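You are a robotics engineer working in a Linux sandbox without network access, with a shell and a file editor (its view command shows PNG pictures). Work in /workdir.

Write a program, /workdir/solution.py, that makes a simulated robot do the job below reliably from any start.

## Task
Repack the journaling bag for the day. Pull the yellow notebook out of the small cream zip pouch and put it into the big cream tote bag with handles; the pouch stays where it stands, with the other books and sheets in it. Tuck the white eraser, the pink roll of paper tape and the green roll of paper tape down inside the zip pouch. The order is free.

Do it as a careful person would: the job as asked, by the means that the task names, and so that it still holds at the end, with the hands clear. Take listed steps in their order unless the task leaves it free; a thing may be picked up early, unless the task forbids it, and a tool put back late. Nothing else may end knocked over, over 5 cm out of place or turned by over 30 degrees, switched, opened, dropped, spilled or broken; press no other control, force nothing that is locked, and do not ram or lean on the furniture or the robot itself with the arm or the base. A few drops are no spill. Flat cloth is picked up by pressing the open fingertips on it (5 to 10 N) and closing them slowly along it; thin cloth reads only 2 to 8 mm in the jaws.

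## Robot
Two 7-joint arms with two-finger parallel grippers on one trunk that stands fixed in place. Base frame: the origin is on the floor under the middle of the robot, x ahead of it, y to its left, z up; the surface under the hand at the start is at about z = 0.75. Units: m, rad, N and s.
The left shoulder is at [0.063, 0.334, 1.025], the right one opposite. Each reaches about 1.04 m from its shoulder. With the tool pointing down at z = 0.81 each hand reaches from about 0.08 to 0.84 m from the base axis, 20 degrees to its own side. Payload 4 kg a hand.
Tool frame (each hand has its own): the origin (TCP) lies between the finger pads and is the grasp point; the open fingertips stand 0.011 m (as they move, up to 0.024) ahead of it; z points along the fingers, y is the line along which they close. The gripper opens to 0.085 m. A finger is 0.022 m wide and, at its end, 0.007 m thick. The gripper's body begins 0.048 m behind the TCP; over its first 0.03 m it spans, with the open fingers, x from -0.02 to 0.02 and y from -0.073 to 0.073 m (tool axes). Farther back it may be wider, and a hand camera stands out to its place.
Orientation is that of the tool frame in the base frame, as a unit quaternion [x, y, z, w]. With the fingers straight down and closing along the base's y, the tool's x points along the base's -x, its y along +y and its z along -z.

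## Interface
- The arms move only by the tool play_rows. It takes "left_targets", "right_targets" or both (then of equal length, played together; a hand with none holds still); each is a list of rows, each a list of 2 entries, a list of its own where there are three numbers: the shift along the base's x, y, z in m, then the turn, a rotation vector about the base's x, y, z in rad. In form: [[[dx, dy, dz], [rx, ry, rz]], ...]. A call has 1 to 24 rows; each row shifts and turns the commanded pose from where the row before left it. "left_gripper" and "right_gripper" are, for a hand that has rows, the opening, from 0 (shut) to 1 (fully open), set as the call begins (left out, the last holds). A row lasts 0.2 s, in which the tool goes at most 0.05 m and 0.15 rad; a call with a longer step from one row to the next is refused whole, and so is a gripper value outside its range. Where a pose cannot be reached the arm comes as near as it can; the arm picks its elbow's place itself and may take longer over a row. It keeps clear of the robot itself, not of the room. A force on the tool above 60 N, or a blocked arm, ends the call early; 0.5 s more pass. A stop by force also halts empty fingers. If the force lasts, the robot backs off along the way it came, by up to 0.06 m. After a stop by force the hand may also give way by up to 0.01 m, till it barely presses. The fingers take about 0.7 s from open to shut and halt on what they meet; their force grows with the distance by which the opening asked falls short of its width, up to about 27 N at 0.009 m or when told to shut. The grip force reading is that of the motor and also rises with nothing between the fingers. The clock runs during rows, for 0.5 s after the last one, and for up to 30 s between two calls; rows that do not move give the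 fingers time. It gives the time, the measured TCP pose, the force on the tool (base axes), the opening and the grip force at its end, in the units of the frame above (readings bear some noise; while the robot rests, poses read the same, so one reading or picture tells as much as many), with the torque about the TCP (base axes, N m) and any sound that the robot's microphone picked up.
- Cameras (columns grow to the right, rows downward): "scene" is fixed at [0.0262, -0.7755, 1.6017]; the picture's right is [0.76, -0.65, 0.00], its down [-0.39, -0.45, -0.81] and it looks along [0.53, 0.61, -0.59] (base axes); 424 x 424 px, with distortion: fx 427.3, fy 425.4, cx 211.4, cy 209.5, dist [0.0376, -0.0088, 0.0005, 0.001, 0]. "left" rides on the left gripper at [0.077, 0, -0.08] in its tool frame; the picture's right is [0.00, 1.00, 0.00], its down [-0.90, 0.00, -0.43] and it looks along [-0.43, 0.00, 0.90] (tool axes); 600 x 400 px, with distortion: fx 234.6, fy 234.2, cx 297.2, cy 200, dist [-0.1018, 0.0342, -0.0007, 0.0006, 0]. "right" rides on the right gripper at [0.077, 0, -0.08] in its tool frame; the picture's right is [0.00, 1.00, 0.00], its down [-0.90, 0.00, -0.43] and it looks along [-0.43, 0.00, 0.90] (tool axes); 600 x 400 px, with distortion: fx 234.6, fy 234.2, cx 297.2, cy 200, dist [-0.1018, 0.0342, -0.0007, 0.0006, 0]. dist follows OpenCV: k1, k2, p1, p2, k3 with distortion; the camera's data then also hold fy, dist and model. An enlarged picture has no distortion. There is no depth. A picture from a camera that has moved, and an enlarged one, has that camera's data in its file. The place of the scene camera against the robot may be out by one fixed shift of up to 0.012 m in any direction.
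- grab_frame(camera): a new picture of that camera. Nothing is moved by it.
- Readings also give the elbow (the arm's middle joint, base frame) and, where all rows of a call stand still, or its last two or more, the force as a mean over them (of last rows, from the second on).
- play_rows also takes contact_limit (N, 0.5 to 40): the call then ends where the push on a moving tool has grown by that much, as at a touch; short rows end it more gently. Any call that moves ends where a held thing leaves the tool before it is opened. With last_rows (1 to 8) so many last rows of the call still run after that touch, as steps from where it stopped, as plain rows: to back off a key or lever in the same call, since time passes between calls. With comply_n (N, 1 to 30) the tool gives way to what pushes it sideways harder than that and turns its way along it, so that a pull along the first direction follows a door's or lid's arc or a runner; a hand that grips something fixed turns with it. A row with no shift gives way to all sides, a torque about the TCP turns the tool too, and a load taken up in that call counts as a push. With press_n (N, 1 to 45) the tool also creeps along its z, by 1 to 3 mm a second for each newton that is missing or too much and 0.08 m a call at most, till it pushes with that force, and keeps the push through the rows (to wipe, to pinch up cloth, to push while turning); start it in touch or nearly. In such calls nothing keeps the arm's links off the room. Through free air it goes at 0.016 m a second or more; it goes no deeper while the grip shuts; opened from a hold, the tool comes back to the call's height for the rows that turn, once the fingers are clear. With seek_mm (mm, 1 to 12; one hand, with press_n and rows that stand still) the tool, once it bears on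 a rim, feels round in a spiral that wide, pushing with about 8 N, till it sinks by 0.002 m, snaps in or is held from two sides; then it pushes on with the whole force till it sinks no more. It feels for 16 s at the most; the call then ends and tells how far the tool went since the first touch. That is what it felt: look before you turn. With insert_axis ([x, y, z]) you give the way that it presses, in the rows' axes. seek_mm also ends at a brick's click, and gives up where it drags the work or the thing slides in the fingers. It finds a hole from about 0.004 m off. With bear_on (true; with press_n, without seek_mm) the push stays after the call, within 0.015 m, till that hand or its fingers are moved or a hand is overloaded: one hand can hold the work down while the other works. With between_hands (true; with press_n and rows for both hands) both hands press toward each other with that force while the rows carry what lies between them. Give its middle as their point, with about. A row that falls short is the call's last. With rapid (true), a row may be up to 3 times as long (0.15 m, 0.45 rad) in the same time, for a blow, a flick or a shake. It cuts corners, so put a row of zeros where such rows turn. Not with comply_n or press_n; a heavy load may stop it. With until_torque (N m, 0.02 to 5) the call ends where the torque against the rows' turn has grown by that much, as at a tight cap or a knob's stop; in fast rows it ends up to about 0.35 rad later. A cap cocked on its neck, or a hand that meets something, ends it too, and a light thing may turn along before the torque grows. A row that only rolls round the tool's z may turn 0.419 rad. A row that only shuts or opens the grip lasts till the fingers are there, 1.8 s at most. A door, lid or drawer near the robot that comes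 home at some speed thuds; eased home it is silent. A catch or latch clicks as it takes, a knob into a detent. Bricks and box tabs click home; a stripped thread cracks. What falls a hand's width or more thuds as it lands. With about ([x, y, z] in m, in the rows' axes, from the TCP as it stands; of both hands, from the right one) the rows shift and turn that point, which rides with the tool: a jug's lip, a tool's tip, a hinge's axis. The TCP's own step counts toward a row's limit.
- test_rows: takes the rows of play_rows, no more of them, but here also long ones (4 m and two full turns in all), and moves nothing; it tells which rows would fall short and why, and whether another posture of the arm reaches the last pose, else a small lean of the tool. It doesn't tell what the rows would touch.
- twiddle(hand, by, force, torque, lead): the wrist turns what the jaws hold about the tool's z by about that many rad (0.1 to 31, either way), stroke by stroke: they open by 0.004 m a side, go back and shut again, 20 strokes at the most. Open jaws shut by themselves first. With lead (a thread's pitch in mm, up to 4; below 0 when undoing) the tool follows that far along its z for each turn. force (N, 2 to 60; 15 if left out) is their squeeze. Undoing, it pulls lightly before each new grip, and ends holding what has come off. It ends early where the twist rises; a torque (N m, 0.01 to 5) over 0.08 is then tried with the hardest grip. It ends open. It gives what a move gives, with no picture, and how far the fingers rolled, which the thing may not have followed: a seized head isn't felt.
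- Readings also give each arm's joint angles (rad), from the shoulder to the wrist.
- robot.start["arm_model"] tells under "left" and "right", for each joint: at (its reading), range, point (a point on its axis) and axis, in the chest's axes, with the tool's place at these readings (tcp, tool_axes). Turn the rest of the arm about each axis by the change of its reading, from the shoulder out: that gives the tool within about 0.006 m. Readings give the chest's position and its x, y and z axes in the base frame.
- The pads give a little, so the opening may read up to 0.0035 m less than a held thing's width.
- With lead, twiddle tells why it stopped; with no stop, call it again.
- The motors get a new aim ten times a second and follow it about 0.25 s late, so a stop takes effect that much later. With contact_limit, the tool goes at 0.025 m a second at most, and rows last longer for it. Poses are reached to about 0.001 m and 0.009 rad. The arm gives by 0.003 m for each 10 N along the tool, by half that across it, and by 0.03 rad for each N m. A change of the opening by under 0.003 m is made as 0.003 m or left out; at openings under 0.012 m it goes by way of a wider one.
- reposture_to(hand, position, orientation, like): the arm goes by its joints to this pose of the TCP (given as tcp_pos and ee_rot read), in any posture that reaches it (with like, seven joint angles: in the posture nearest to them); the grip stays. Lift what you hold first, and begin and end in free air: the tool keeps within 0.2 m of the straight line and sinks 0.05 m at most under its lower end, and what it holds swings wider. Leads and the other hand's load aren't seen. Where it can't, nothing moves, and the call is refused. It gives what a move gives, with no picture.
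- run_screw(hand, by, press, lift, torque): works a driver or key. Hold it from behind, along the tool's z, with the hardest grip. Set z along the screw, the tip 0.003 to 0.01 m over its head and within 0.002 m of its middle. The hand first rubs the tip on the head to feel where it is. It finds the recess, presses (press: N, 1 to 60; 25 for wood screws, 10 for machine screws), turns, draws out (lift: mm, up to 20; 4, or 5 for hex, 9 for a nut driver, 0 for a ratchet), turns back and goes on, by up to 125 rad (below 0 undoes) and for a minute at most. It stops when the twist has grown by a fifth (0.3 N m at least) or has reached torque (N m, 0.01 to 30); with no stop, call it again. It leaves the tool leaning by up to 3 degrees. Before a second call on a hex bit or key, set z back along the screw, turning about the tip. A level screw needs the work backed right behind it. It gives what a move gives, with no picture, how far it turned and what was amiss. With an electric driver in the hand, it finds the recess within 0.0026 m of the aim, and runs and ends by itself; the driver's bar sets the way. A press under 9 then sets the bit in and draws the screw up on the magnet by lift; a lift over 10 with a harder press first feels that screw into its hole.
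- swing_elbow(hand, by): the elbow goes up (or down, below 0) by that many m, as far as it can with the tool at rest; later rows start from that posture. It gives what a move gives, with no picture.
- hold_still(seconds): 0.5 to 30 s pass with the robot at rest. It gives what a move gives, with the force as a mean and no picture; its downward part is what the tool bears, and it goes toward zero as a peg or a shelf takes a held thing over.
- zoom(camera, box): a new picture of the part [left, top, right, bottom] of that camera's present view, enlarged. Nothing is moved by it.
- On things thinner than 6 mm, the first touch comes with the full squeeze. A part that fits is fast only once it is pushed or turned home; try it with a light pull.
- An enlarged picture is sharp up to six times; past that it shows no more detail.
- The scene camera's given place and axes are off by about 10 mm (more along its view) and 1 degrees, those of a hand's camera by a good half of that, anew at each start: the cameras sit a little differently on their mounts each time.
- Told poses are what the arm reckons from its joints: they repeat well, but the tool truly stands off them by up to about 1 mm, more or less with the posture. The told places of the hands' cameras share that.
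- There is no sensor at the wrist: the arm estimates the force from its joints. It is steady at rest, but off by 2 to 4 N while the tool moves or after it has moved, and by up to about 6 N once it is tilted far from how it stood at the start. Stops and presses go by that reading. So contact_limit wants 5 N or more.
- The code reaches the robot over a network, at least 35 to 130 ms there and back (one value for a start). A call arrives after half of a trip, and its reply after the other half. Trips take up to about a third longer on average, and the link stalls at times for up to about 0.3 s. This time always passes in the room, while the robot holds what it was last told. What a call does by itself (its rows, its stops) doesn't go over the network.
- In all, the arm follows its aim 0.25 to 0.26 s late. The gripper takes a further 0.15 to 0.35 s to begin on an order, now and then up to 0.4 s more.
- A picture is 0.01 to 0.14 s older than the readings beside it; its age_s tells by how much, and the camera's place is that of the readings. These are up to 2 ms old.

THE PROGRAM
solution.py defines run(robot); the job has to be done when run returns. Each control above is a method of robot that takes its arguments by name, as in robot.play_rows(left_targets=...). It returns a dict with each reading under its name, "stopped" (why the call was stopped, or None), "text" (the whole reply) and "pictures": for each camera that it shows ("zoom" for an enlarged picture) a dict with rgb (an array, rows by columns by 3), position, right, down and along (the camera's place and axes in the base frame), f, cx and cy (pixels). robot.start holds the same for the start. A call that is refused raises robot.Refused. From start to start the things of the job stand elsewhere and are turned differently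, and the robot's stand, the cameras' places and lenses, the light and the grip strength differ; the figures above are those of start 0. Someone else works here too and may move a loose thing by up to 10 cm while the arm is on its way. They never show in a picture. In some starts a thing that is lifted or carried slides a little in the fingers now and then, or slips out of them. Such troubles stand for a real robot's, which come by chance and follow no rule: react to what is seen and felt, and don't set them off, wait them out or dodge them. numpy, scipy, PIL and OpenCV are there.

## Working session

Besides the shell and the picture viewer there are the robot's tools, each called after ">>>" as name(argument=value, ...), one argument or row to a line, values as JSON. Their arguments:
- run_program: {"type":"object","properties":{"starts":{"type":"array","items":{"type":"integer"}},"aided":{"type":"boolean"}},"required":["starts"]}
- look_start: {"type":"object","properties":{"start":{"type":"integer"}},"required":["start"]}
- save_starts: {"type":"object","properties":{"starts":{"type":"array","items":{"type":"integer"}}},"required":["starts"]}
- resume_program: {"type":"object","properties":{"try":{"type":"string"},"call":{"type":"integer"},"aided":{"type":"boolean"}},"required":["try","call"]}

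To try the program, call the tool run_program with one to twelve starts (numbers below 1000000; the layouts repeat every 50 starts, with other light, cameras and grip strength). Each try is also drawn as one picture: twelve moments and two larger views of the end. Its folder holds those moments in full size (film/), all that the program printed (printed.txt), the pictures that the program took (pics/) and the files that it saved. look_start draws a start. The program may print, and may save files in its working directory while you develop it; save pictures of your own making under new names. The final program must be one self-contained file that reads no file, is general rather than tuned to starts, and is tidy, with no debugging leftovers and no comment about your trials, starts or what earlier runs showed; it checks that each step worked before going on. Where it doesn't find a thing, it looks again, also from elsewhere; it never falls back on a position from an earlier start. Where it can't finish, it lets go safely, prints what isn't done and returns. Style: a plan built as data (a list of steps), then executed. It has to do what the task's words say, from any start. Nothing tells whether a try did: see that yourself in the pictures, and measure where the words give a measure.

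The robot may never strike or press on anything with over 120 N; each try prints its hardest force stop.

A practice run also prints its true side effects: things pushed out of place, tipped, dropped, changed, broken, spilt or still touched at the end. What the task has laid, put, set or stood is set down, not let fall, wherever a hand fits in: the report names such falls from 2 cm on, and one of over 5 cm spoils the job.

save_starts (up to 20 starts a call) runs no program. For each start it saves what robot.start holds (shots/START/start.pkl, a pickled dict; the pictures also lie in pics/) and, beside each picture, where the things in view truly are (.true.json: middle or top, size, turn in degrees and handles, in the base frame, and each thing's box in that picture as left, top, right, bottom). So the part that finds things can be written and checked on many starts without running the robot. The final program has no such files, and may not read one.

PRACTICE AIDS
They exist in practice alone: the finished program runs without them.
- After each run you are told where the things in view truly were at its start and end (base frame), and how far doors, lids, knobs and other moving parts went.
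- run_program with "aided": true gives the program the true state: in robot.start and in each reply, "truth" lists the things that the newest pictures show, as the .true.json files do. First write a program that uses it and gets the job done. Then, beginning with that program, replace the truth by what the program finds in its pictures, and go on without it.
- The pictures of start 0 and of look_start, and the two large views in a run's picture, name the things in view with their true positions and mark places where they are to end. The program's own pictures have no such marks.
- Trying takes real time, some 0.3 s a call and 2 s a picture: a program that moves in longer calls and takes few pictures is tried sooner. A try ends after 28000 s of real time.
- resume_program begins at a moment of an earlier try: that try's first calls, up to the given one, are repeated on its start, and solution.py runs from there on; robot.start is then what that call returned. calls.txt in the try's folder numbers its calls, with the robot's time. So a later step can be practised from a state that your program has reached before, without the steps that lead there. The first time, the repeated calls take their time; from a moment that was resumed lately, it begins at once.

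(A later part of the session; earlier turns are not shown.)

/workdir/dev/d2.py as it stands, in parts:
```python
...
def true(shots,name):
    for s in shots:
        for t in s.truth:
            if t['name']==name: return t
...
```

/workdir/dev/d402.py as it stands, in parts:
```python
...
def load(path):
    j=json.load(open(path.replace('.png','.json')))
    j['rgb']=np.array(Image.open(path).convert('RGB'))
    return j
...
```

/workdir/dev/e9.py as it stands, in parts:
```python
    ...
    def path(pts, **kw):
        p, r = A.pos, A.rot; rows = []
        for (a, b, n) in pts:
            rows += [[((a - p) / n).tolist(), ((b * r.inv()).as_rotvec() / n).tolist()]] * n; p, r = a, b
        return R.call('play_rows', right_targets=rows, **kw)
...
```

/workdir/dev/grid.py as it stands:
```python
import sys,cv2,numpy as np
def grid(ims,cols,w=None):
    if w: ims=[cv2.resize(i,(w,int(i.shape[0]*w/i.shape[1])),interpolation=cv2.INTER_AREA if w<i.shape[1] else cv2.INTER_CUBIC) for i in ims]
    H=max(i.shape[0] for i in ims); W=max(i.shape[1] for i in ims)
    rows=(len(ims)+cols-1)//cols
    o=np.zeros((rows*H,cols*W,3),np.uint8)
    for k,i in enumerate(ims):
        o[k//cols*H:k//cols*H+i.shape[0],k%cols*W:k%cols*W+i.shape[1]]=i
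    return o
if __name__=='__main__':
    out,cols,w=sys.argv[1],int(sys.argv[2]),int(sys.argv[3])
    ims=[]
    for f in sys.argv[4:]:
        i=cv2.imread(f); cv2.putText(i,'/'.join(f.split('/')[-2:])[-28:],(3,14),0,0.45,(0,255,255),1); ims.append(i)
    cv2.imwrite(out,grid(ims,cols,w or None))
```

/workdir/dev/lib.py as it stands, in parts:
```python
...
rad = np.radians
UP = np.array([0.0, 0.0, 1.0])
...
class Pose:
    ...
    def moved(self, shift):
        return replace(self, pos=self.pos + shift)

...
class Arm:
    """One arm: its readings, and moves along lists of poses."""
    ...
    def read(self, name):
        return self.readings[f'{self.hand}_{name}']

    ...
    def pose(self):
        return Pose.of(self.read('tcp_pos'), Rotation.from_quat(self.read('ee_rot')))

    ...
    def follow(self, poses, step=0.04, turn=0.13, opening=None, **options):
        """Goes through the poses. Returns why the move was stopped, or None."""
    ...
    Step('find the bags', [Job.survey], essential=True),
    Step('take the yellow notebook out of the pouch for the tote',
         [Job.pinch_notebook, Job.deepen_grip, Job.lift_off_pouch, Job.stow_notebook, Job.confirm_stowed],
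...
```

View /workdir/v/a.png

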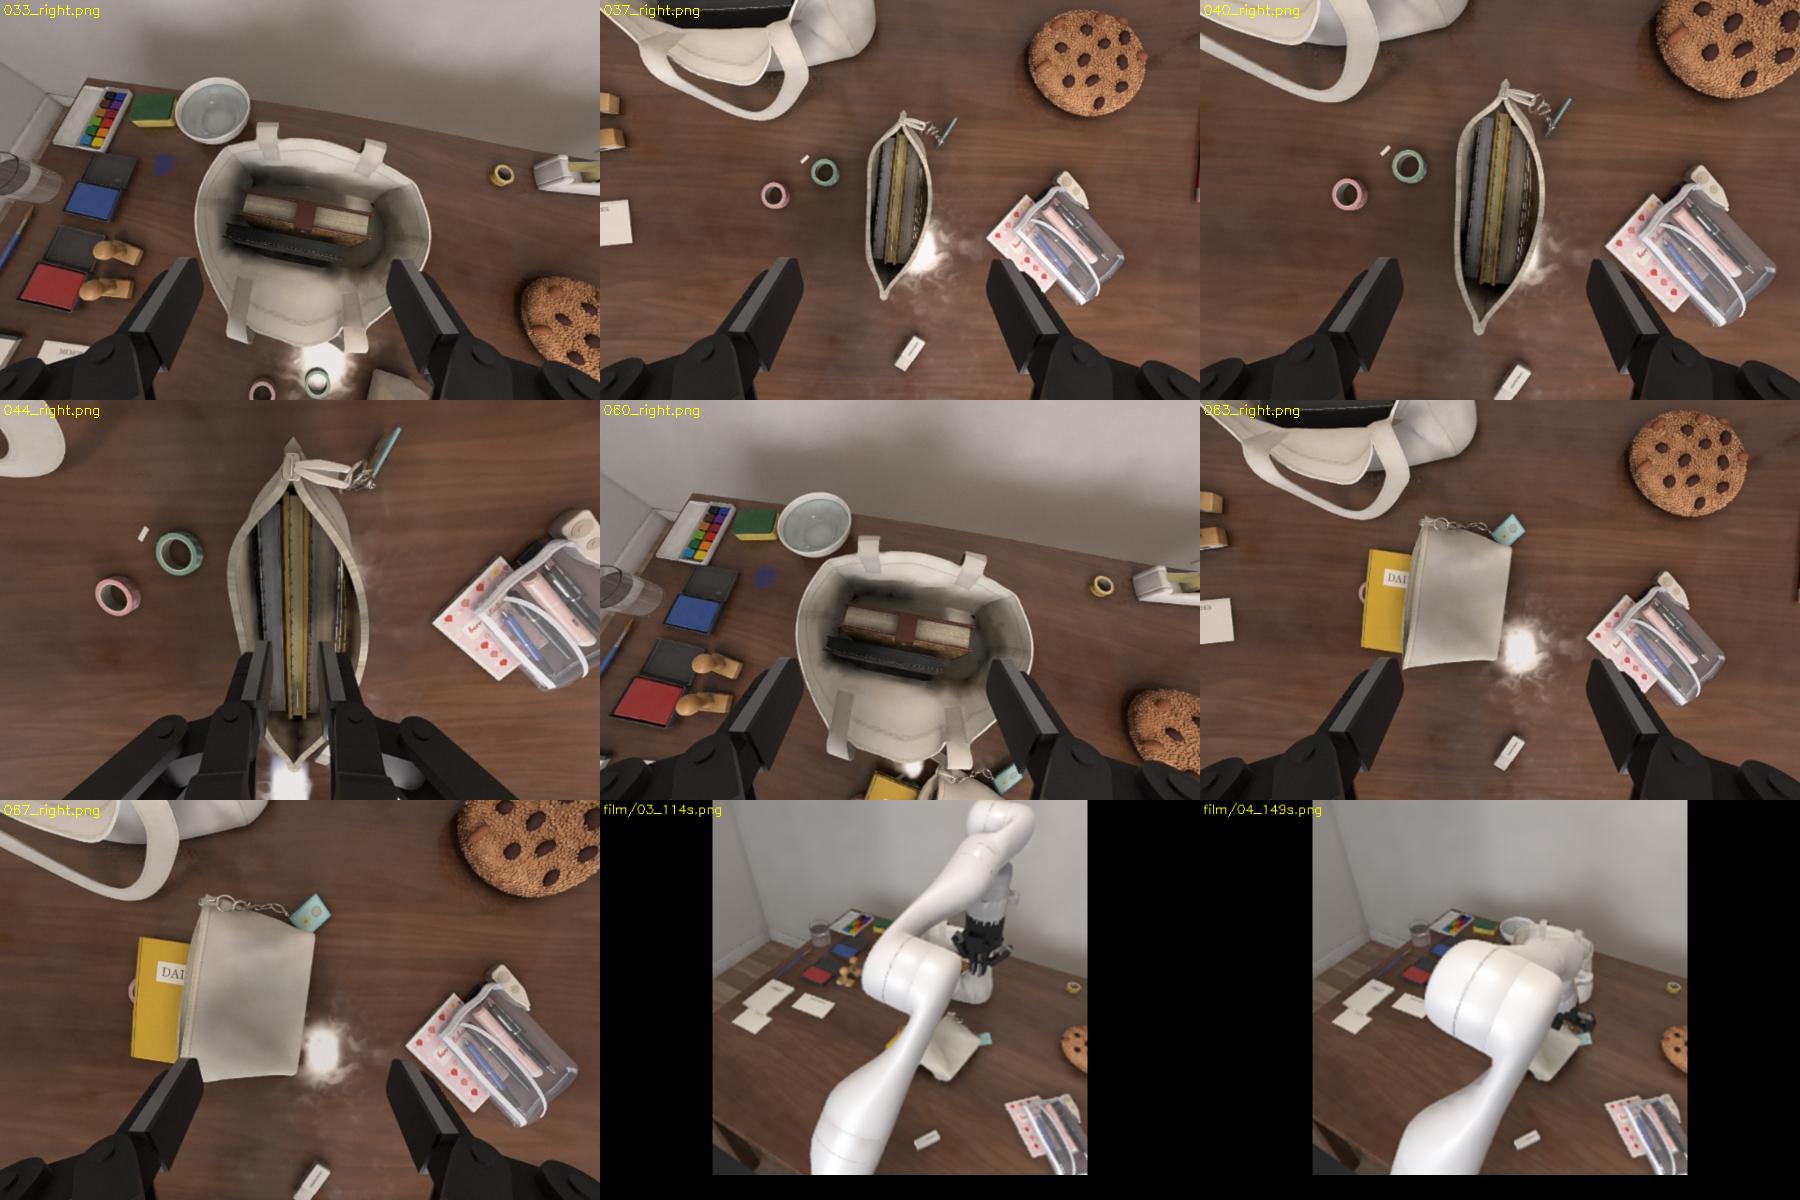

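View /workdir/v/b.png

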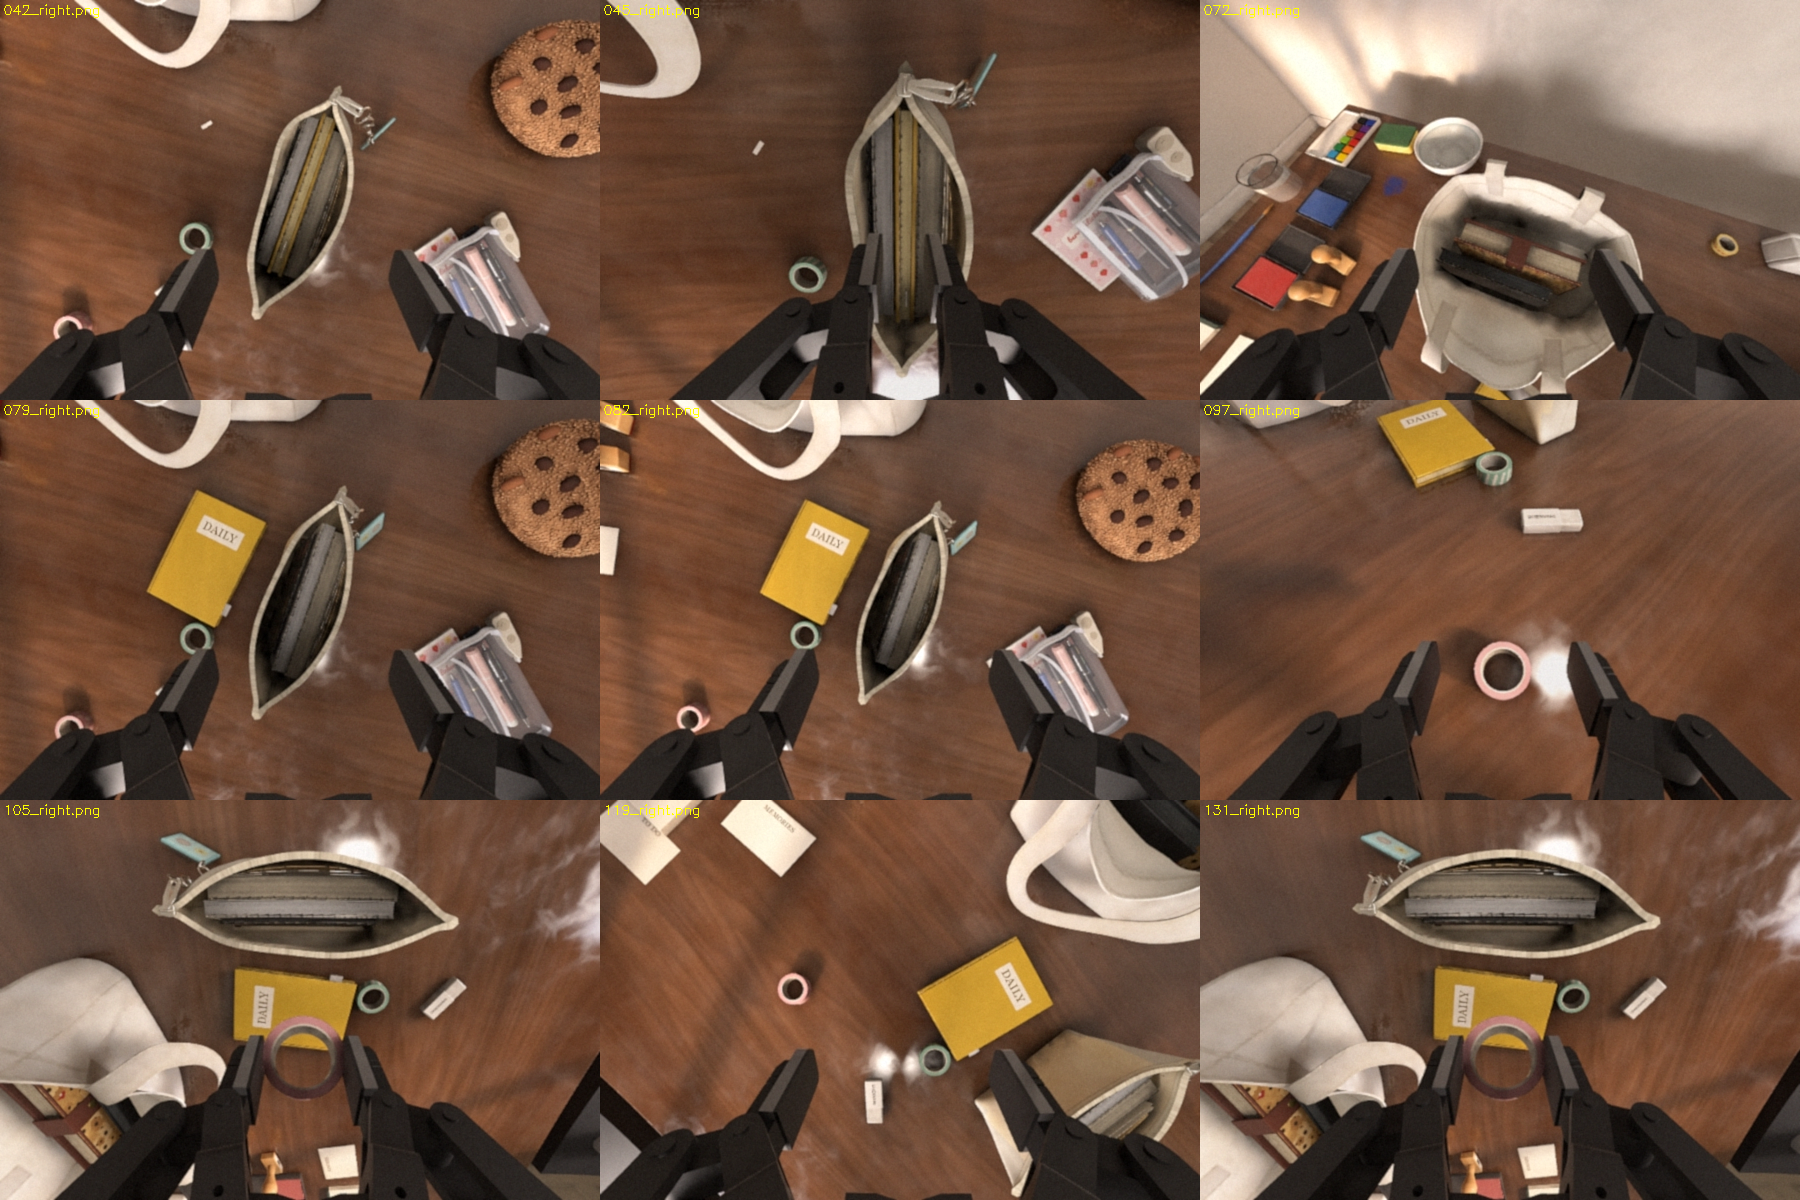

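```bash
cd /workdir/runs; sed -n 25,66p 064_start403/calls.txt | cut -c1-100 | tr '\n' ';'; echo;  sed -n 25,66p 064_start406/calls.txt | cut -c1-100 | tr '\n' ';'; cd 064_start403/pics; python - <<'EOF'
import cv2,sys
sys.path.insert(0,'/workdir/dev')
from grid import grid
a=cv2.imread('105_right.png')[20:190,140:480]
b=cv2.imread('600_right.png')
import glob
c=cv2.imread('/workdir/runs/064_start403/film.png')
print(c.shape)
ims=[cv2.resize(a,None,fx=2.6,fy=2.6,interpolation=cv2.INTER_CUBIC)]
fs=sorted(glob.glob('/workdir/runs/064_start406/pics/*right.png'))
print([f[-13:] for f in fs])
cv2.imwrite('/workdir/v/a.png',ims[0])
EOF
ls /workdir/shots | head -70 | tr '\n' ' '; python -c "
import json
j=json.load(open('/workdir/shots/0/pics/000_scene.true.json')) 
print(j)" | cut -c1-3000
```

```text
25 83.3 s hold_still;26 83.5 s grab_frame;27 87.1 s play_rows;28 88.2 s hold_still;29 88.3 s grab_frame;30 91.2 s play_rows;31 92.3 s hold_still;32 92.4 s grab_frame;33 94.9 s play_rows;34 96.0 s hold_still;35 96.1 s grab_frame;36 97.4 s play_rows;37 98.2 s play_rows;38 99.1 s play_rows;39 101.1 s play_rows;40 102.9 s play_rows;41 104.3 s play_rows;42 105.9 s play_rows;43 107.9 s play_rows;44 109.3 s play_rows;45 111.2 s play_rows;46 112.6 s play_rows;47 114.4 s play_rows;48 115.8 s play_rows;49 117.4 s play_rows;50 118.4 s play_rows;51 121.4 s reposture_to;52 123.6 s play_rows;53 129.1 s play_rows;54 130.5 s play_rows;55 131.6 s hold_still;56 131.7 s grab_frame;57 135.4 s play_rows;58 136.5 s hold_still;59 136.6 s grab_frame;60 139.0 s play_rows;61 140.1 s hold_still;62 140.3 s grab_frame;63 142.0 s play_rows;64 143.1 s hold_still;65 143.2 s grab_frame;66 145.7 s play_rows;
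25 93.3 s hold_still;26 93.4 s grab_frame;27 97.1 s play_rows;28 98.2 s hold_still;29 98.3 s grab_frame;30 100.9 s play_rows;31 102.0 s hold_still;32 102.1 s grab_frame;33 104.5 s play_rows;34 105.7 s hold_still;35 105.8 s grab_frame;36 107.1 s play_rows;37 109.1 s play_rows;38 111.4 s play_rows;39 112.7 s play_rows;40 114.3 s play_rows;41 116.3 s play_rows;42 117.9 s play_rows;43 119.9 s play_rows;44 121.3 s play_rows;45 123.1 s play_rows;46 124.6 s play_rows;47 126.0 s play_rows;48 131.3 s play_rows;49 133.3 s play_rows;50 138.5 s play_rows;51 140.4 s play_rows;52 142.2 s play_rows;53 144.4 s play_rows;54 146.7 s play_rows;55 151.1 s play_rows;56 152.2 s hold_still;57 152.4 s grab_frame;58 156.2 s play_rows;59 157.3 s hold_still;60 157.4 s grab_frame;61 160.6 s play_rows;62 161.8 s hold_still;63 161.9 s grab_frame;64 162.9 s test_rows;65 163.1 s test_rows;66 167.9 s play_rows;(1000, 1280, 3)
['000_right.png', '017_right.png', '021_right.png', '024_right.png', '034_right.png', '038_right.png', '041_right.png', '045_right.png', '073_right.png', '077_right.png', '080_right.png', '086_right.png', '094_right.png', '111_right.png', '116_right.png', '124_right.png', '140_right.png', '144_right.png', '151_right.png', '165_right.png']
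0 1 10 11 12 13 14 15 16 17 18 19 2 20 21 22 23 24 25 26 27 28 29 3 30 31 32 33 34 35 36 37 38 39 4 40 41 42 43 44 45 46 47 48 49 5 6 7 8 9 {'time_s': 0.0, 'things': [{'name': 'yellow notebook', 'centre': [0.677, -0.456, 0.808], 'size': [0.114, 0.156, 0.01], 'yaw': 82.0, 'tilt': 90, 'foot_top_z': [0.751, 0.865], 'box': [312, 281, 360, 308]}, {'name': 'canvas tote bag', 'centre': [0.968, -0.276, 0.834], 'corners': [[1.055, -0.398, 0.751], [1.05, -0.152, 0.751], [0.81, -0.212, 0.901], [0.821, -0.365, 0.893]], 'top_z': 0.959, 'box': [291, 160, 400, 267]}, {'name': 'eraser', 'centre': [0.296, -0.218, 0.756], 'size': [0.062, 0.022, 0.012], 'yaw': -161.0, 'tilt': 0, 'foot_top_z': [0.75, 0.762], 'box': [129, 336, 153, 362]}, {'name': 'canvas zip pouch', 'centre': [0.671, -0.455, 0.808], 'corners': [[0.759, -0.435, 0.75], [0.592, -0.413, 0.75], [0.583, -0.476, 0.751], [0.751, -0.499, 0.75]], 'top_z': 0.878, 'box': [292, 271, 367, 353]}, {'name': 'washi tape roll', 'centre': [0.48, -0.378, 0.757], 'size': [0.042, 0.042, 0.015], 'yaw': 70.0, 'tilt': 0, 'foot_top_z': [0.75, 0.765], 'box': [238, 339, 257, 359]}, {'name': 'washi tape roll', 'centre': [0.452, -0.069, 0.757], 'size': [0.042, 0.042, 0.015], 'yaw': -22.0, 'tilt': 0, 'foot_top_z': [0.75, 0.765], 'box': [151, 273, 167, 288]}]}
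```

```bash
cd /workdir/runs; for d in 04* 05* 06*; do if [ -s $d/printed.txt ]; then n=$(wc -l < $d/calls.txt); echo "$d ($n): $(grep -i 'notebook' $d/printed.txt | sed 's/take the yellow notebook out of the pouch for the tote/NB/; s/the commanded pose is now the measured one//; s/the right arm was stopped: //; s/(right hand): the held thing left the tool;/LEFT/' | cut -c1-90 | tr '\n' '|' | cut -c1-330)"; else echo -n "$d ok; "; fi; done
```

```text
040_start316 (54):     {'name': 'yellow notebook', 'centre': [0.669, -0.353, 0.911], 'tilt': 88, 'foot_top_z'|    {'name': 'yellow notebook cover', 'centre': [0.669, -0.346, 0.911], 'handles': [[0.669|    {'name': 'yellow notebook', 'centre': [0.669, -0.353, 0.911], 'tilt': 88, 'foot_top_z'|    {'name': 'yellow notebook cover', 'centre': [0.669, -
041_start316 (50): 
042_start316 (48): 
043_start316 (50): 
044_start316 (561): move the yellow notebook from the pouch into the tote: the fingers do not hold it|move the yellow notebook from the pouch into the tote: it does not show in the tote|move the yellow notebook from the pouch into the tote: it does not show in the tote|move the yellow notebook from the pouch into the tote: it does not show in the t
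044_start319 ok; 044_start325 (183): move the yellow notebook from the pouch into the tote: stopped in row 3 LEFT |
044_start326 ok; 044_start327 ok; 044_start328 ok; 044_start329 ok; 044_start332 (199): 
044_start336 ok; 044_start337 (218): move the yellow notebook from the pouch into the tote: stopped in row 3 LEFT |move the yellow notebook from the pouch into the tote: it does not show in the tote|move the yellow notebook from the pouch into the tote: it does not show in the tote|move the yellow notebook from the pouch into the tote: it does not show in the tote|
044_start338 (164): move the yellow notebook from the pouch into the tote: stopped in row 3 LEFT |
044_start339 ok; 045_start316 (45): {'name': 'yellow notebook', 'centre': [0.671, -0.361, 0.911], 'yaw': -134.0, 'tilt': 90, '|{'name': 'yellow notebook cover', 'centre': [0.671, -0.354, 0.91], 'moves': 'turns', 'axis|{'name': 'grey notebook', 'centre': [0.67, -0.37, 0.802], 'yaw': 93.0, 'tilt': 90, 'foot_t|{'name': 'yellow notebook', 'centre': [0.671, -0.361, 0.9
046_start316 (46): {'name': 'yellow notebook', 'centre': [0.671, -0.362, 0.911], 'yaw': -103.0, 'tilt': 89, '|{'name': 'yellow notebook cover', 'centre': [0.671, -0.355, 0.91], 'moves': 'turns', 'axis|{'name': 'yellow notebook', 'centre': [0.671, -0.362, 0.911], 'yaw': -104.0, 'tilt': 89, '|{'name': 'yellow notebook cover', 'centre': [0.671, -0.35
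047_start316 (48): {'name': 'yellow notebook', 'centre': [0.676, -0.347, 0.792], 'yaw': -99.0, 'tilt': 2, 'fo|{'name': 'yellow notebook cover', 'centre': [0.676, -0.347, 0.799], 'moves': 'turns', 'axi|{'name': 'yellow notebook', 'centre': [0.676, -0.347, 0.792], 'yaw': -99.0, 'tilt': 2, 'fo|{'name': 'yellow notebook cover', 'centre': [0.676, -0.34
048_start316 (49): {'name': 'yellow notebook', 'centre': [0.676, -0.347, 0.792], 'yaw': -99.0, 'tilt': 1, 'fo|{'name': 'yellow notebook cover', 'centre': [0.676, -0.346, 0.799], 'moves': 'turns', 'axi|{'name': 'yellow notebook', 'centre': [0.676, -0.347, 0.792], 'yaw': -99.0, 'tilt': 1, 'fo|{'name': 'yellow notebook cover', 'centre': [0.676, -0.34
049_start337 (49):     print(a['time'], [(t['centre'], t.get('tilt'), t.get('foot_top_z')) for t in a.get('tr|
050_start337 (53): 
051_start337 (73): 
052_start337 (81): 
053_start337 (91): 
054_start337 (95): {'name': 'yellow notebook', 'centre': [0.62, 0.003, 0.758], 'size': [0.114, 0.156, 0.01], |
055_start337 (120): {'name': 'yellow notebook', 'centre': [0.62, 0.004, 0.758], 'size': [0.114, 0.156, 0.01], |
056_start337 (314): move the yellow notebook from the pouch into the tote: it does not stand up|move the yellow notebook from the pouch into the tote: the yellow notebook is nowhere to b|move the yellow notebook from the pouch into the tote False|
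057_start337 ok; 058_start337 (304): NB True|get the yellow notebook into the tote if it has fallen: the fingers do not hold it|get the yellow notebook into the tote if it has fallen: the tote is not where it was|get the yellow notebook into the tote if it has fallen: the tote is not where it was|get the yellow notebook into the tote if it has fallen: the tote is n
059_start337 ok; 060_start337 (382): get the yellow notebook into the tote if it has fallen: the fingers do not hold it|get the yellow notebook into the tote if it has fallen: the fingers do not hold it|get the yellow notebook into the tote if it has fallen: the fingers do not hold it|get the yellow notebook into the tote if it has fallen: the fingers do not hold i
061_start337 ok; 062_start316 (696): NB: stopped in row 3 LEFT |NB: stopped in row 5 LEFT |NB: stopped in row 4 LEFT |NB: the fingers do not hold it|get the yellow notebook into the tote if it has fallen: the right arm fell short|get the yellow notebook into the tote if it has fallen: stopped in row 6 LEFT |
062_start329 (155): 
062_start337 (164): 
062_start340 ok; 062_start341 (167): 
062_start342 ok; 062_start345 (170): 
062_start348 ok; 062_start349 (230): NB: the fingers do not hold it|
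062_start353 (181): NB: stopped in row 4 LEFT |
062_start361 ok; 062_start362 ok; 063_start316 ok; 064_start400 (171): NB: stopped in row 3 LEFT |
064_start402 (315): 
064_start403 (576): NB: stopped in row 3 LEFT |
064_start405 (153): 
064_start406 ok; 064_start409 (354): NB: the fingers do not hold it|
064_start410 ok; 064_start414 ok; 064_start418 (169): 
064_start421 ok; 064_start427 ok; 064_start430 ok; 
```

```bash
cd /workdir; cat > solution.py <<'EOF'
import numpy as np
def show(r):
    for t in r.get('truth', []) or []:
        if any(k in t['name'] for k in ('notebook','pouch','book','sheet')):
            print('   ', {k: t[k] for k in t if k not in ('box', 'handles', 'size')})
def run(robot):
    print(robot.start['text'][:1500])
    show(robot.start)
    for i in range(3):
        r = robot.grab_frame(camera='right')
        print(r.get('time'))
        show(r)
        r = robot.hold_still(seconds=0.5)
        print(r['time'], r['right_grip_width'], r['right_wrist_force'], r['stopped'])
EOF
```

```text
(no output)
```

>>> resume_program(
  try="064_start409",
  call=40,
  aided=true,
)

```text
start 409: the program ran to its end; ended at 116 s after 6 calls; force stops 0; side effects: grey notebook was pushed out of place; sticker album was pushed out of place; memo book was pushed out of place; pouch was pushed out of place; sticker sheet was pushed out of place; picture: runs/065_start409/film.png
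truly, at the start (base frame, m): yellow notebook middle [0.677, -0.356, 0.808], turned 82.0 degrees; canvas tote bag middle [0.968, -0.176, 0.834]; eraser middle [0.421, -0.367, 0.756], turned 145.0 degrees; canvas zip pouch middle [0.671, -0.355, 0.808]; washi tape roll middle [0.69, -0.156, 0.757], turned -78.0 degrees; washi tape roll middle [0.724, -0.241, 0.757], turned -18.0 degrees
truly, at the end (base frame, m): yellow notebook middle [0.673, -0.204, 0.768], turned -100.0 degrees; canvas tote bag middle [0.968, -0.176, 0.834]; eraser middle [0.421, -0.367, 0.756], turned 145.0 degrees; canvas zip pouch middle [0.681, -0.297, 0.786]; washi tape roll middle [0.692, -0.151, 0.758], turned -79.0 degrees; kraft card middle [0.675, -0.311, 0.797], its own corners [[0.623, -0.355, 0.775], [0.711, -0.37, 0.776], [0.728, -0.267, 0.818], [0.64, -0.253, 0.817]], 100% lying open; sticker sheet middle [0.671, -0.311, 0.796], its own corners [[0.606, -0.351, 0.774], [0.72, -0.371, 0.776], [0.737, -0.27, 0.817], [0.623, -0.25, 0.816]], 100% lying open; sticker sheet middle [0.671, -0.312, 0.795], its own corners [[0.602, -0.35, 0.774], [0.723, -0.371, 0.775], [0.74, -0.273, 0.815], [0.619, -0.252, 0.814]], 100% lying open; grey notebook middle [0.677, -0.312, 0.786], turned 81.0 degrees; white memo book middle [0.684, -0.297, 0.777], turned 81.0 degrees; key ring middle [0.782, -0.281, 0.813], turned to -0.4 degrees (shut 0.0, open 120.0); zip pull middle [0.785, -0.264, 0.815], turned to 25.0 degrees (shut 0.0, open 25.0); lobster clasp middle [0.784, -0.299, 0.799], turned to 14.1 degrees (shut 0.0, open 110.0); swivel eye middle [0.787, -0.312, 0.787], turned to -14.1 degrees (shut 0.0, open 175.0); pouch zip slider middle [0.787, -0.254, 0.808], turned 170.0 degrees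; chain link middle [0.79, -0.322, 0.782], turned to -26.0 degrees (shut 0.0, open 110.0)
truly, parts that move: yellow notebook cover turns from 0 (shut) to 180 (open) degrees: 0 at the start, 0 to 0 on the way, 0 at the end; grey notebook cover turns from 0 (shut) to 180 (open) degrees: -0 at the start, -0 to 0.6 on the way, -0 at the end; white memo book cover turns from 0 (shut) to 180 (open) degrees: -0 at the start, -0 to -0 on the way, -0 at the end; black sticker album cover turns from 0 (shut) to 180 (open) degrees: -0 at the start, -0 to -0 on the way, -0 at the end; zip pull turns from 0 (shut) to 25 (open) degrees: -5.7 at the start, -5.7 to 25 on the way, 25 at the end; lobster clasp turns from 0 (shut) to 110 (open) degrees: -1.8 at the start, -10.4 to 14.1 on the way, 14.1 at the end; flowered planner strap turns from 0 (shut) to 90 (open) degrees: -0 at the start, -0 to -0 on the way, -0 at the end; flowered planner cover turns from 0 (shut) to 180 (open) degrees: 0 at the start, 0 to 0 on the way, 0 at the end
-0.276, 0.814], [0.62, -0.26, 0.812], [0.606, -0.362, 0.77], [0.721, -0.378, 0.772]], 'top_z': 0.814, 'own_corners': [[0.606, -0.362, 0.77], [0.721, -0.378, 0.772], [0.735, -0.276, 0.814], [0.62, -0.26, 0.812]], 'lies_open': 1.0}
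    {'name': 'sticker sheet', 'centre': [0.67, -0.32, 0.791], 'corners': [[0.737, -0.279, 0.813], [0.616, -0.262, 0.811], [0.603, -0.361, 0.769], [0.724, -0.378, 0.771]], 'top_z': 0.813, 'own_corners': [[0.603, -0.361, 0.769], [0.724, -0.378, 0.771], [0.737, -0.279, 0.813], [0.616, -0.262, 0.811]], 'lies_open': 1.0}
    {'name': 'grey notebook', 'centre': [0.676, -0.321, 0.783], 'yaw': 82.0, 'tilt': 157, 'foot_top_z': [0.755, 0.811]}
    {'name': 'grey notebook cover', 'centre': [0.677, -0.317, 0.775], 'moves': 'turns', 'axis': [-0.99, 0.14, -0.02], 'pivot': [0.671, -0.364, 0.755], 'now': -0.0, 'shut_open': [0.0, 180.0]}
114.9 0.0092 [0.7, 1.9, -0.6] None
None
    {'name': 'yellow notebook', 'centre': [0.673, -0.204, 0.768], 'yaw': -100.0, 'tilt': 8, 'foot_top_z': [0.75, 0.786]}
    {'name': 'canvas zip pouch', 'centre': [0.681, -0.297, 0.786], 'corners': [[0.796, -0.256, 0.807], [0.585, -0.222, 0.819], [0.586, -0.352, 0.788], [0.752, -0.379, 0.788]], 'top_z': 0.84}
    {'name': 'sticker sheet', 'centre': [0.671, -0.311, 0.796], 'corners': [[0.737, -0.27, 0.817], [0.623, -0.25, 0.816], [0.606, -0.351, 0.774], [0.72, -0.371, 0.776]], 'top_z': 0.817, 'own_corners': [[0.606, -0.351, 0.774], [0.72, -0.371, 0.776], [0.737, -0.27, 0.817], [0.623, -0.25, 0.816]], 'lies_open': 1.0}
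    {'name': 'sticker sheet', 'centre': [0.671, -0.312, 0.795], 'corners': [[0.74, -0.273, 0.815], [0.619, -0.252, 0.814], [0.602, -0.35, 0.774], [0.723, -0.371, 0.775]], 'top_z': 0.815, 'own_corners': [[0.602, -0.35, 0.774], [0.723, -0.371, 0.775], [0.74, -0.273, 0.815], [0.619, -0.252, 0.814]], 'lies_open': 1.0}
    {'name': 'grey notebook', 'centre': [0.677, -0.312, 0.787], 'yaw': 81.0, 'tilt': 158, 'foot_top_z': [0.759, 0.814]}
    {'name': 'grey notebook cover', 'centre': [0.678, -0.308, 0.779], 'moves': 'turns', 'axis': [-0.99, 0.16, -0.01], 'pivot': [0.67, -0.355, 0.76], 'now': -0.0, 'shut_open': [0.0, 180.0]}
    {'name': 'white memo book', 'centre': [0.684, -0.297, 0.777], 'yaw': 81.0, 'tilt': 158, 'foot_top_z': [0.752, 0.803]}
    {'name': 'white memo book cover', 'centre': [0.685, -0.294, 0.771], 'moves': 'turns', 'axis': [-0.99, 0.17, -0.01], 'pivot': [0.677, -0.341, 0.752], 'now': -0.0, 'shut_open': [0.0, 180.0]}
116.0 0.0092 [0.7, 1.9, -0.6] None
```

```bash
cd /workdir/runs/065_start409; cut -c1-260 printed.txt | head -60; cd pics; ls; python /workdir/dev/grid.py /workdir/v/a.png 3 600 $(ls *right.png | tail -3)
```

```text
time: 112.7
left_tcp_pos: [0.3499, 0.4799, 1.1999]
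left_ee_rot: [0.972, 0.196, 0.13, -0.027]
left_wrist_force: [-0.4, -0.1, 1.3]
left_wrist_torque: [-0.04, 0.03, -0.21]
left_grip_width: 0.0852
left_grasp_force: 0.0
left_joint angles: [-0.653, -0.15, -0.115, 1.534, -0.051, 1.492, 0.136]
left_elbow: [0.006, 0.296, 1.4409]
right_tcp_pos: [0.6694, -0.3529, 0.9861]
right_ee_rot: [0.999, 0.01, 0.044, -0.001]
right_wrist_force: [0.3, 1.8, -1.0]
right_wrist_torque: [-0.28, -0.01, 0.07]
right_grip_width: 0.0056
right_grasp_force: 0.0
right_joint angles: [-0.126, 0.714, -0.18, 1.025, 0.119, 1.323, -0.009]
right_elbow: [0.332, -0.3701, 1.343]
right joints allow a turn about the tool's z of: [3.491, -3.491]
chest position: [-0.0, -0.0001, 1.0248]
chest axes: [[1.0, 0.0, 0.0], [0.0, 1.0, 0.0], [0.0, 0.0, 1.0]]
    {'name': 'yellow notebook', 'centre': [0.672, -0.357, 0.911], 'yaw': 86.0, 'tilt': 98, 'foot_top_z': [0.852, 0.969]}
    {'name': 'canvas zip pouch', 'centre': [0.671, -0.356, 0.808], 'corners': [[0.759, -0.335, 0.75], [0.592, -0.313, 0.751], [0.583, -0.376, 0.75], [0.751, -0.399, 0.75]], 'top_z': 0.878}
    {'name': 'yellow notebook cover', 'centre': [0.671, -0.351, 0.908], 'moves': 'turns', 'axis': [-1.0, -0.03, 0.02], 'pivot': [0.671, -0.358, 0.856], 'now': -0.0, 'shut_open': [0.0, 180.0]}
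    {'name': 'sticker sheet', 'centre': [0.662, -0.383, 0.807], 'corners': [[0.72, -0.385, 0.862], [0.605, -0.374, 0.862], [0.604, -0.378, 0.751], [0.719, -0.392, 0.751]], 'top_z': 0.862, 'own_corners': [[0.604, -0.378, 0.751], [0.719, -0.392, 0.751], [0.72, -
    {'name': 'sticker sheet', 'centre': [0.662, -0.382, 0.805], 'corners': [[0.723, -0.385, 0.859], [0.602, -0.373, 0.859], [0.601, -0.377, 0.751], [0.722, -0.391, 0.751]], 'top_z': 0.859, 'own_corners': [[0.601, -0.377, 0.751], [0.722, -0.391, 0.751], [0.723,
    {'name': 'white memo book cover', 'centre': [0.679, -0.334, 0.804], 'moves': 'turns', 'axis': [-0.99, 0.14, 0.0], 'pivot': [0.679, -0.334, 0.752], 'now': -0.0, 'shut_open': [0.0, 180.0]}
    {'name': 'grey notebook cover', 'centre': [0.671, -0.364, 0.803], 'moves': 'turns', 'axis': [-0.99, 0.12, 0.0], 'pivot': [0.67, -0.369, 0.752], 'now': 0.6, 'shut_open': [0.0, 180.0]}
    {'name': 'white memo book', 'centre': [0.679, -0.34, 0.803], 'yaw': -96.0, 'tilt': 90, 'foot_top_z': [0.751, 0.855]}
    {'name': 'grey notebook', 'centre': [0.67, -0.372, 0.803], 'yaw': 83.0, 'tilt': 95, 'foot_top_z': [0.751, 0.855]}
None
    {'name': 'yellow notebook', 'centre': [0.672, -0.355, 0.91], 'yaw': 87.0, 'tilt': 100, 'foot_top_z': [0.852, 0.969]}
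    {'name': 'canvas zip pouch', 'centre': [0.671, -0.356, 0.808], 'corners': [[0.759, -0.335, 0.75], [0.592, -0.313, 0.751], [0.583, -0.376, 0.75], [0.751, -0.399, 0.75]], 'top_z': 0.878}
    {'name': 'yellow notebook cover', 'centre': [0.671, -0.349, 0.908], 'moves': 'turns', 'axis': [-1.0, -0.03, 0.01], 'pivot': [0.671, -0.358, 0.856], 'now': 0.0, 'shut_open': [0.0, 180.0]}
    {'name': 'pouch zip slider', 'centre': [0.764, -0.365, 0.875], 'yaw': 164.0, 'tilt': 5, 'foot_top_z': [0.872, 0.878]}
    {'name': 'sticker sheet', 'centre': [0.662, -0.383, 0.807], 'corners': [[0.72, -0.385, 0.862], [0.605, -0.373, 0.862], [0.604, -0.378, 0.751], [0.719, -0.392, 0.751]], 'top_z': 0.862, 'own_corners': [[0.604, -0.378, 0.751], [0.719, -0.392, 0.751], [0.72, -
    {'name': 'sticker sheet', 'centre': [0.662, -0.382, 0.805], 'corners': [[0.723, -0.385, 0.859], [0.602, -0.372, 0.859], [0.601, -0.377, 0.751], [0.722, -0.391, 0.751]], 'top_z': 0.859, 'own_corners': [[0.601, -0.377, 0.751], [0.722, -0.391, 0.751], [0.723,
    {'name': 'white memo book cover', 'centre': [0.679, -0.334, 0.804], 'moves': 'turns', 'axis': [-0.99, 0.14, 0.0], 'pivot': [0.679, -0.334, 0.752], 'now': -0.0, 'shut_open': [0.0, 180.0]}
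    {'name': 'white memo book', 'centre': [0.679, -0.34, 0.803], 'yaw': -98.0, 'tilt': 90, 'foot_top_z': [0.751, 0.855]}
    {'name': 'grey notebook cover', 'centre': [0.671, -0.363, 0.803], 'moves': 'turns', 'axis': [-0.99, 0.11, 0.0], 'pivot': [0.67, -0.369, 0.752], 'now': 0.6, 'shut_open': [0.0, 180.0]}
113.8 0.0092 [0.6, 1.9, -0.6] None
None
    {'name': 'yellow notebook', 'centre': [0.675, -0.205, 0.768], 'yaw': -102.0, 'tilt': 8, 'foot_top_z': [0.75, 0.786]}
    {'name': 'canvas zip pouch', 'centre': [0.679, -0.304, 0.787], 'corners': [[0.782, -0.262, 0.819], [0.591, -0.238, 0.829], [0.586, -0.359, 0.773], [0.753, -0.383, 0.775]], 'top_z': 0.864}
    {'name': 'sticker sheet', 'centre': [0.671, -0.319, 0.792], 'corners': [[0.735, -0.276, 0.814], [0.62, -0.26, 0.812], [0.606, -0.362, 0.77], [0.721, -0.378, 0.772]], 'top_z': 0.814, 'own_corners': [[0.606, -0.362, 0.77], [0.721, -0.378, 0.772], [0.735, -0.
    {'name': 'sticker sheet', 'centre': [0.67, -0.32, 0.791], 'corners': [[0.737, -0.279, 0.813], [0.616, -0.262, 0.811], [0.603, -0.361, 0.769], [0.724, -0.378, 0.771]], 'top_z': 0.813, 'own_corners': [[0.603, -0.361, 0.769], [0.724, -0.378, 0.771], [0.737, -
    {'name': 'grey notebook', 'centre': [0.676, -0.321, 0.783], 'yaw': 82.0, 'tilt': 157, 'foot_top_z': [0.755, 0.811]}
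    {'name': 'grey notebook cover', 'centre': [0.677, -0.317, 0.775], 'moves': 'turns', 'axis': [-0.99, 0.14, -0.02], 'pivot': [0.671, -0.364, 0.755], 'now': -0.0, 'shut_open': [0.0, 180.0]}
114.9 0.0092 [0.7, 1.9, -0.6] None
None
    {'name': 'yellow notebook', 'centre': [0.673, -0.204, 0.768], 'yaw': -100.0, 'tilt': 8, 'foot_top_z': [0.75, 0.786]}
    {'name': 'canvas zip pouch', 'centre': [0.681, -0.297, 0.786], 'corners': [[0.796, -0.256, 0.807], [0.585, -0.222, 0.819], [0.586, -0.352, 0.788], [0.752, -0.379, 0.788]], 'top_z': 0.84}
    {'name': 'sticker sheet', 'centre': [0.671, -0.311, 0.796], 'corners': [[0.737, -0.27, 0.817], [0.623, -0.25, 0.816], [0.606, -0.351, 0.774], [0.72, -0.371, 0.776]], 'top_z': 0.817, 'own_corners': [[0.606, -0.351, 0.774], [0.72, -0.371, 0.776], [0.737, -0.
    {'name': 'sticker sheet', 'centre': [0.671, -0.312, 0.795], 'corners': [[0.74, -0.273, 0.815], [0.619, -0.252, 0.814], [0.602, -0.35, 0.774], [0.723, -0.371, 0.775]], 'top_z': 0.815, 'own_corners': [[0.602, -0.35, 0.774], [0.723, -0.371, 0.775], [0.74, -0.
    {'name': 'grey notebook', 'centre': [0.677, -0.312, 0.787], 'yaw': 81.0, 'tilt': 158, 'foot_top_z': [0.759, 0.814]}
    {'name': 'grey notebook cover', 'centre': [0.678, -0.308, 0.779], 'moves': 'turns', 'axis': [-0.99, 0.16, -0.01], 'pivot': [0.67, -0.355, 0.76], 'now': -0.0, 'shut_open': [0.0, 180.0]}
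    {'name': 'white memo book', 'centre': [0.684, -0.297, 0.777], 'yaw': 81.0, 'tilt': 158, 'foot_top_z': [0.752, 0.803]}
    {'name': 'white memo book cover', 'centre': [0.685, -0.294, 0.771], 'moves': 'turns', 'axis': [-0.99, 0.17, -0.01], 'pivot': [0.677, -0.341, 0.752], 'now': -0.0, 'shut_open': [0.0, 180.0]}
116.0 0.0092 [0.7, 1.9, -0.6] None
053_right.json
053_right.png
056_right.json
056_right.png
058_right.json
058_right.png
```

View /workdir/v/a.png

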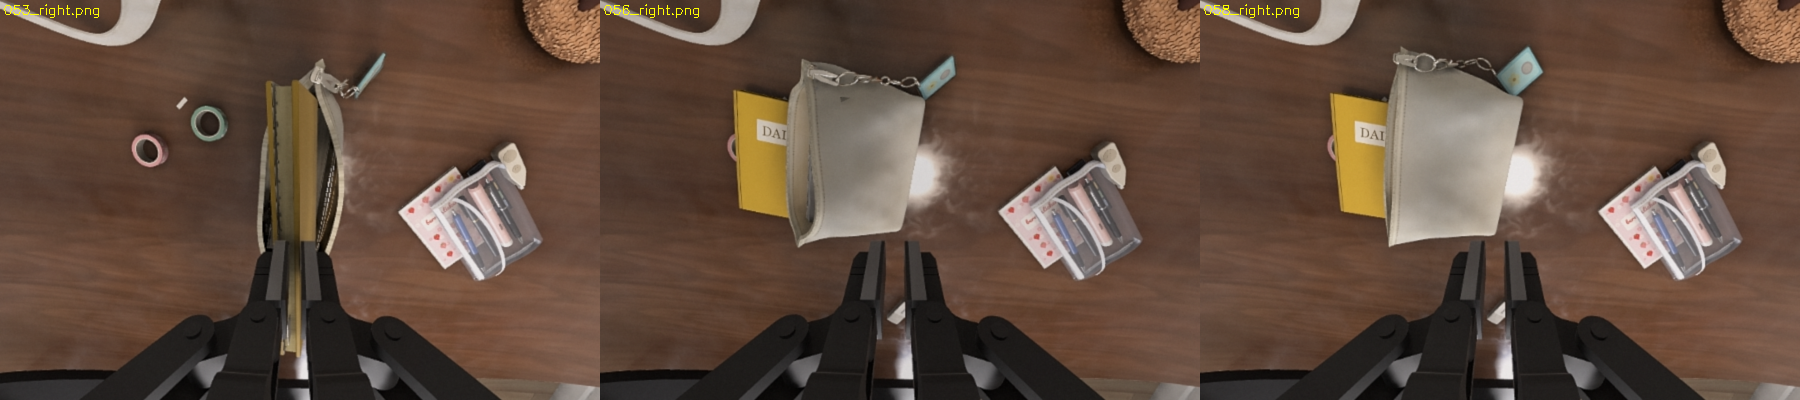

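```bash
cd /workdir; cat dev/lib.py > solution.py; cat >> solution.py <<'EOF'

def show(r):
    for t in r.get('truth', []) or []:
        if t['name'] in ('yellow notebook','grey notebook','white memo book'):
            print('   ', {k: t[k] for k in t if k not in ('box', 'handles', 'size')})
def run(robot):
    arm = Arm(robot, 'right', dict(robot.start))
    def st(tag):
        print(tag, arm.readings['time'], arm.pose.pos.round(4), round(np.degrees(arm.pose.heading),1), arm.opening, arm.read('wrist_force'), arm.read('wrist_torque'), arm.read('grasp_force'))
        show(robot.grab_frame(camera='right'))
    st('start')
    p = arm.pose
    up = p.moved(UP*0.017)
    print(arm.follow([up, up], step=0.012)); st('up')
    for k in (3,6,9):
        q = replace(up, heading=up.heading+rad(k))
        print(arm.follow([q])); st(f'turn {k}')
EOF
```

```text
(no output)
```

>>> resume_program(
  try="064_start409",
  call=39,
  aided=true,
)

```text
start 409: the program ran to its end; ended at 114 s after 9 calls; force stops 0; side effects: sticker album was pushed out of place; grey notebook was pushed out of place; memo book was pushed out of place; pouch was pushed out of place; sticker sheet was pushed out of place; yellow notebook was dropped, not set down; picture: runs/066_start409/film.png
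truly, at the start (base frame, m): yellow notebook middle [0.677, -0.356, 0.808], turned 82.0 degrees; canvas tote bag middle [0.968, -0.176, 0.834]; eraser middle [0.421, -0.367, 0.756], turned 145.0 degrees; canvas zip pouch middle [0.671, -0.355, 0.808]; washi tape roll middle [0.69, -0.156, 0.757], turned -78.0 degrees; washi tape roll middle [0.724, -0.241, 0.757], turned -18.0 degrees
truly, at the end (base frame, m): yellow notebook middle [0.68, -0.208, 0.77], turned -97.0 degrees; canvas tote bag middle [0.968, -0.176, 0.834]; eraser middle [0.421, -0.367, 0.756], turned 145.0 degrees; canvas zip pouch middle [0.68, -0.296, 0.785]; washi tape roll middle [0.69, -0.154, 0.757], turned -77.0 degrees; kraft card middle [0.675, -0.309, 0.796], its own corners [[0.623, -0.354, 0.775], [0.712, -0.368, 0.778], [0.727, -0.264, 0.815], [0.638, -0.25, 0.813]], 100% lying open; sticker sheet middle [0.671, -0.308, 0.795], its own corners [[0.606, -0.351, 0.774], [0.721, -0.369, 0.777], [0.736, -0.266, 0.815], [0.621, -0.248, 0.812]], 100% lying open; sticker sheet middle [0.67, -0.31, 0.793], its own corners [[0.603, -0.35, 0.774], [0.723, -0.369, 0.777], [0.738, -0.269, 0.813], [0.618, -0.25, 0.81]], 100% lying open; grey notebook middle [0.676, -0.31, 0.786], turned 82.0 degrees; key ring middle [0.78, -0.276, 0.814], turned to 0.0 degrees (shut 0.0, open 120.0); white memo book middle [0.684, -0.293, 0.777], turned 82.0 degrees; lobster clasp middle [0.783, -0.296, 0.802], turned to 18.5 degrees (shut 0.0, open 110.0); zip pull middle [0.782, -0.26, 0.815], turned to 25.0 degrees (shut 0.0, open 25.0); jump ring middle [0.784, -0.333, 0.792], turned to 40.0 degrees (shut 0.0, open 110.0); swivel eye middle [0.788, -0.31, 0.792], turned to 47.3 degrees (shut 0.0, open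 175.0); chain link middle [0.787, -0.32, 0.789], turned to -52.6 degrees (shut 0.0, open 110.0)
truly, parts that move: yellow notebook cover turns from 0 (shut) to 180 (open) degrees: 0 at the start, 0 to 0 on the way, -0 at the end; grey notebook cover turns from 0 (shut) to 180 (open) degrees: -0 at the start, -0 to -0 on the way, -0 at the end; white memo book cover turns from 0 (shut) to 180 (open) degrees: -0 at the start, -0 to -0 on the way, -0 at the end; black sticker album cover turns from 0 (shut) to 180 (open) degrees: -0 at the start, -0 to -0 on the way, -0 at the end; zip pull turns from 0 (shut) to 25 (open) degrees: -5.7 at the start, -5.7 to 25 on the way, 25 at the end; lobster clasp turns from 0 (shut) to 110 (open) degrees: -1.8 at the start, -1.8 to 18.5 on the way, 18.5 at the end; flowered planner strap turns from 0 (shut) to 90 (open) degrees: -0 at the start, -0 to -0 on the way, -0 at the end; flowered planner cover turns from 0 (shut) to 180 (open) degrees: 0 at the start, 0 to 0 on the way, 0 at the end
start 110.7 [ 0.6686 -0.3526  0.9737] -7.6 0.0136 [-1.3, 1.5, -2.6] [-0.06, -0.12, -0.06] 18.7
    {'name': 'yellow notebook', 'centre': [0.67, -0.358, 0.901], 'yaw': 92.0, 'tilt': 95, 'foot_top_z': [0.843, 0.96]}
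    {'name': 'white memo book', 'centre': [0.678, -0.344, 0.803], 'yaw': -98.0, 'tilt': 86, 'foot_top_z': [0.751, 0.855]}
None
up 111.9 [ 0.6689 -0.3523  0.9894] -7.6 0.0136 [-0.9, 0.0, -2.2] [0.08, -0.01, -0.01] 18.9
    {'name': 'yellow notebook', 'centre': [0.67, -0.358, 0.917], 'yaw': 92.0, 'tilt': 95, 'foot_top_z': [0.859, 0.976]}
    {'name': 'white memo book', 'centre': [0.678, -0.343, 0.803], 'yaw': -98.0, 'tilt': 86, 'foot_top_z': [0.751, 0.855]}
None
turn 3 112.7 [ 0.6678 -0.3524  0.9911] -4.6 0.0136 [-0.3, 0.5, -1.8] [0.05, -0.14, 0.09] 18.6
    {'name': 'yellow notebook', 'centre': [0.67, -0.359, 0.919], 'yaw': 100.0, 'tilt': 95, 'foot_top_z': [0.86, 0.978]}
    {'name': 'white memo book', 'centre': [0.678, -0.342, 0.803], 'yaw': -98.0, 'tilt': 87, 'foot_top_z': [0.751, 0.855]}
stopped in row 1 (right hand): the held thing left the tool; the commanded pose is now the measured one
turn 6 113.7 [ 0.669  -0.3528  0.9914] -1.4 0.0044 [-0.2, 2.0, 0.2] [-0.34, 0.02, 0.09] 0.0
    {'name': 'yellow notebook', 'centre': [0.679, -0.247, 0.805], 'yaw': -103.0, 'tilt': 76, 'foot_top_z': [0.747, 0.862]}
    {'name': 'white memo book', 'centre': [0.68, -0.325, 0.802], 'yaw': 82.0, 'tilt': 106, 'foot_top_z': [0.751, 0.854]}
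    {'name': 'grey notebook', 'centre': [0.672, -0.352, 0.8], 'yaw': 82.0, 'tilt': 119, 'foot_top_z': [0.751, 0.849]}
None
turn 9 114.4 [ 0.669  -0.3524  0.9895] 1.5 0.0088 [-0.9, 1.0, -0.8] [-0.19, -0.07, 0.1] 0.1
    {'name': 'yellow notebook', 'centre': [0.68, -0.208, 0.77], 'yaw': -97.0, 'tilt': 10, 'foot_top_z': [0.749, 0.79]}
    {'name': 'grey notebook', 'centre': [0.676, -0.31, 0.786], 'yaw': 82.0, 'tilt': 160, 'foot_top_z': [0.759, 0.812]}
    {'name': 'white memo book', 'centre': [0.684, -0.293, 0.777], 'yaw': 82.0, 'tilt': 160, 'foot_top_z': [0.752, 0.801]}
```

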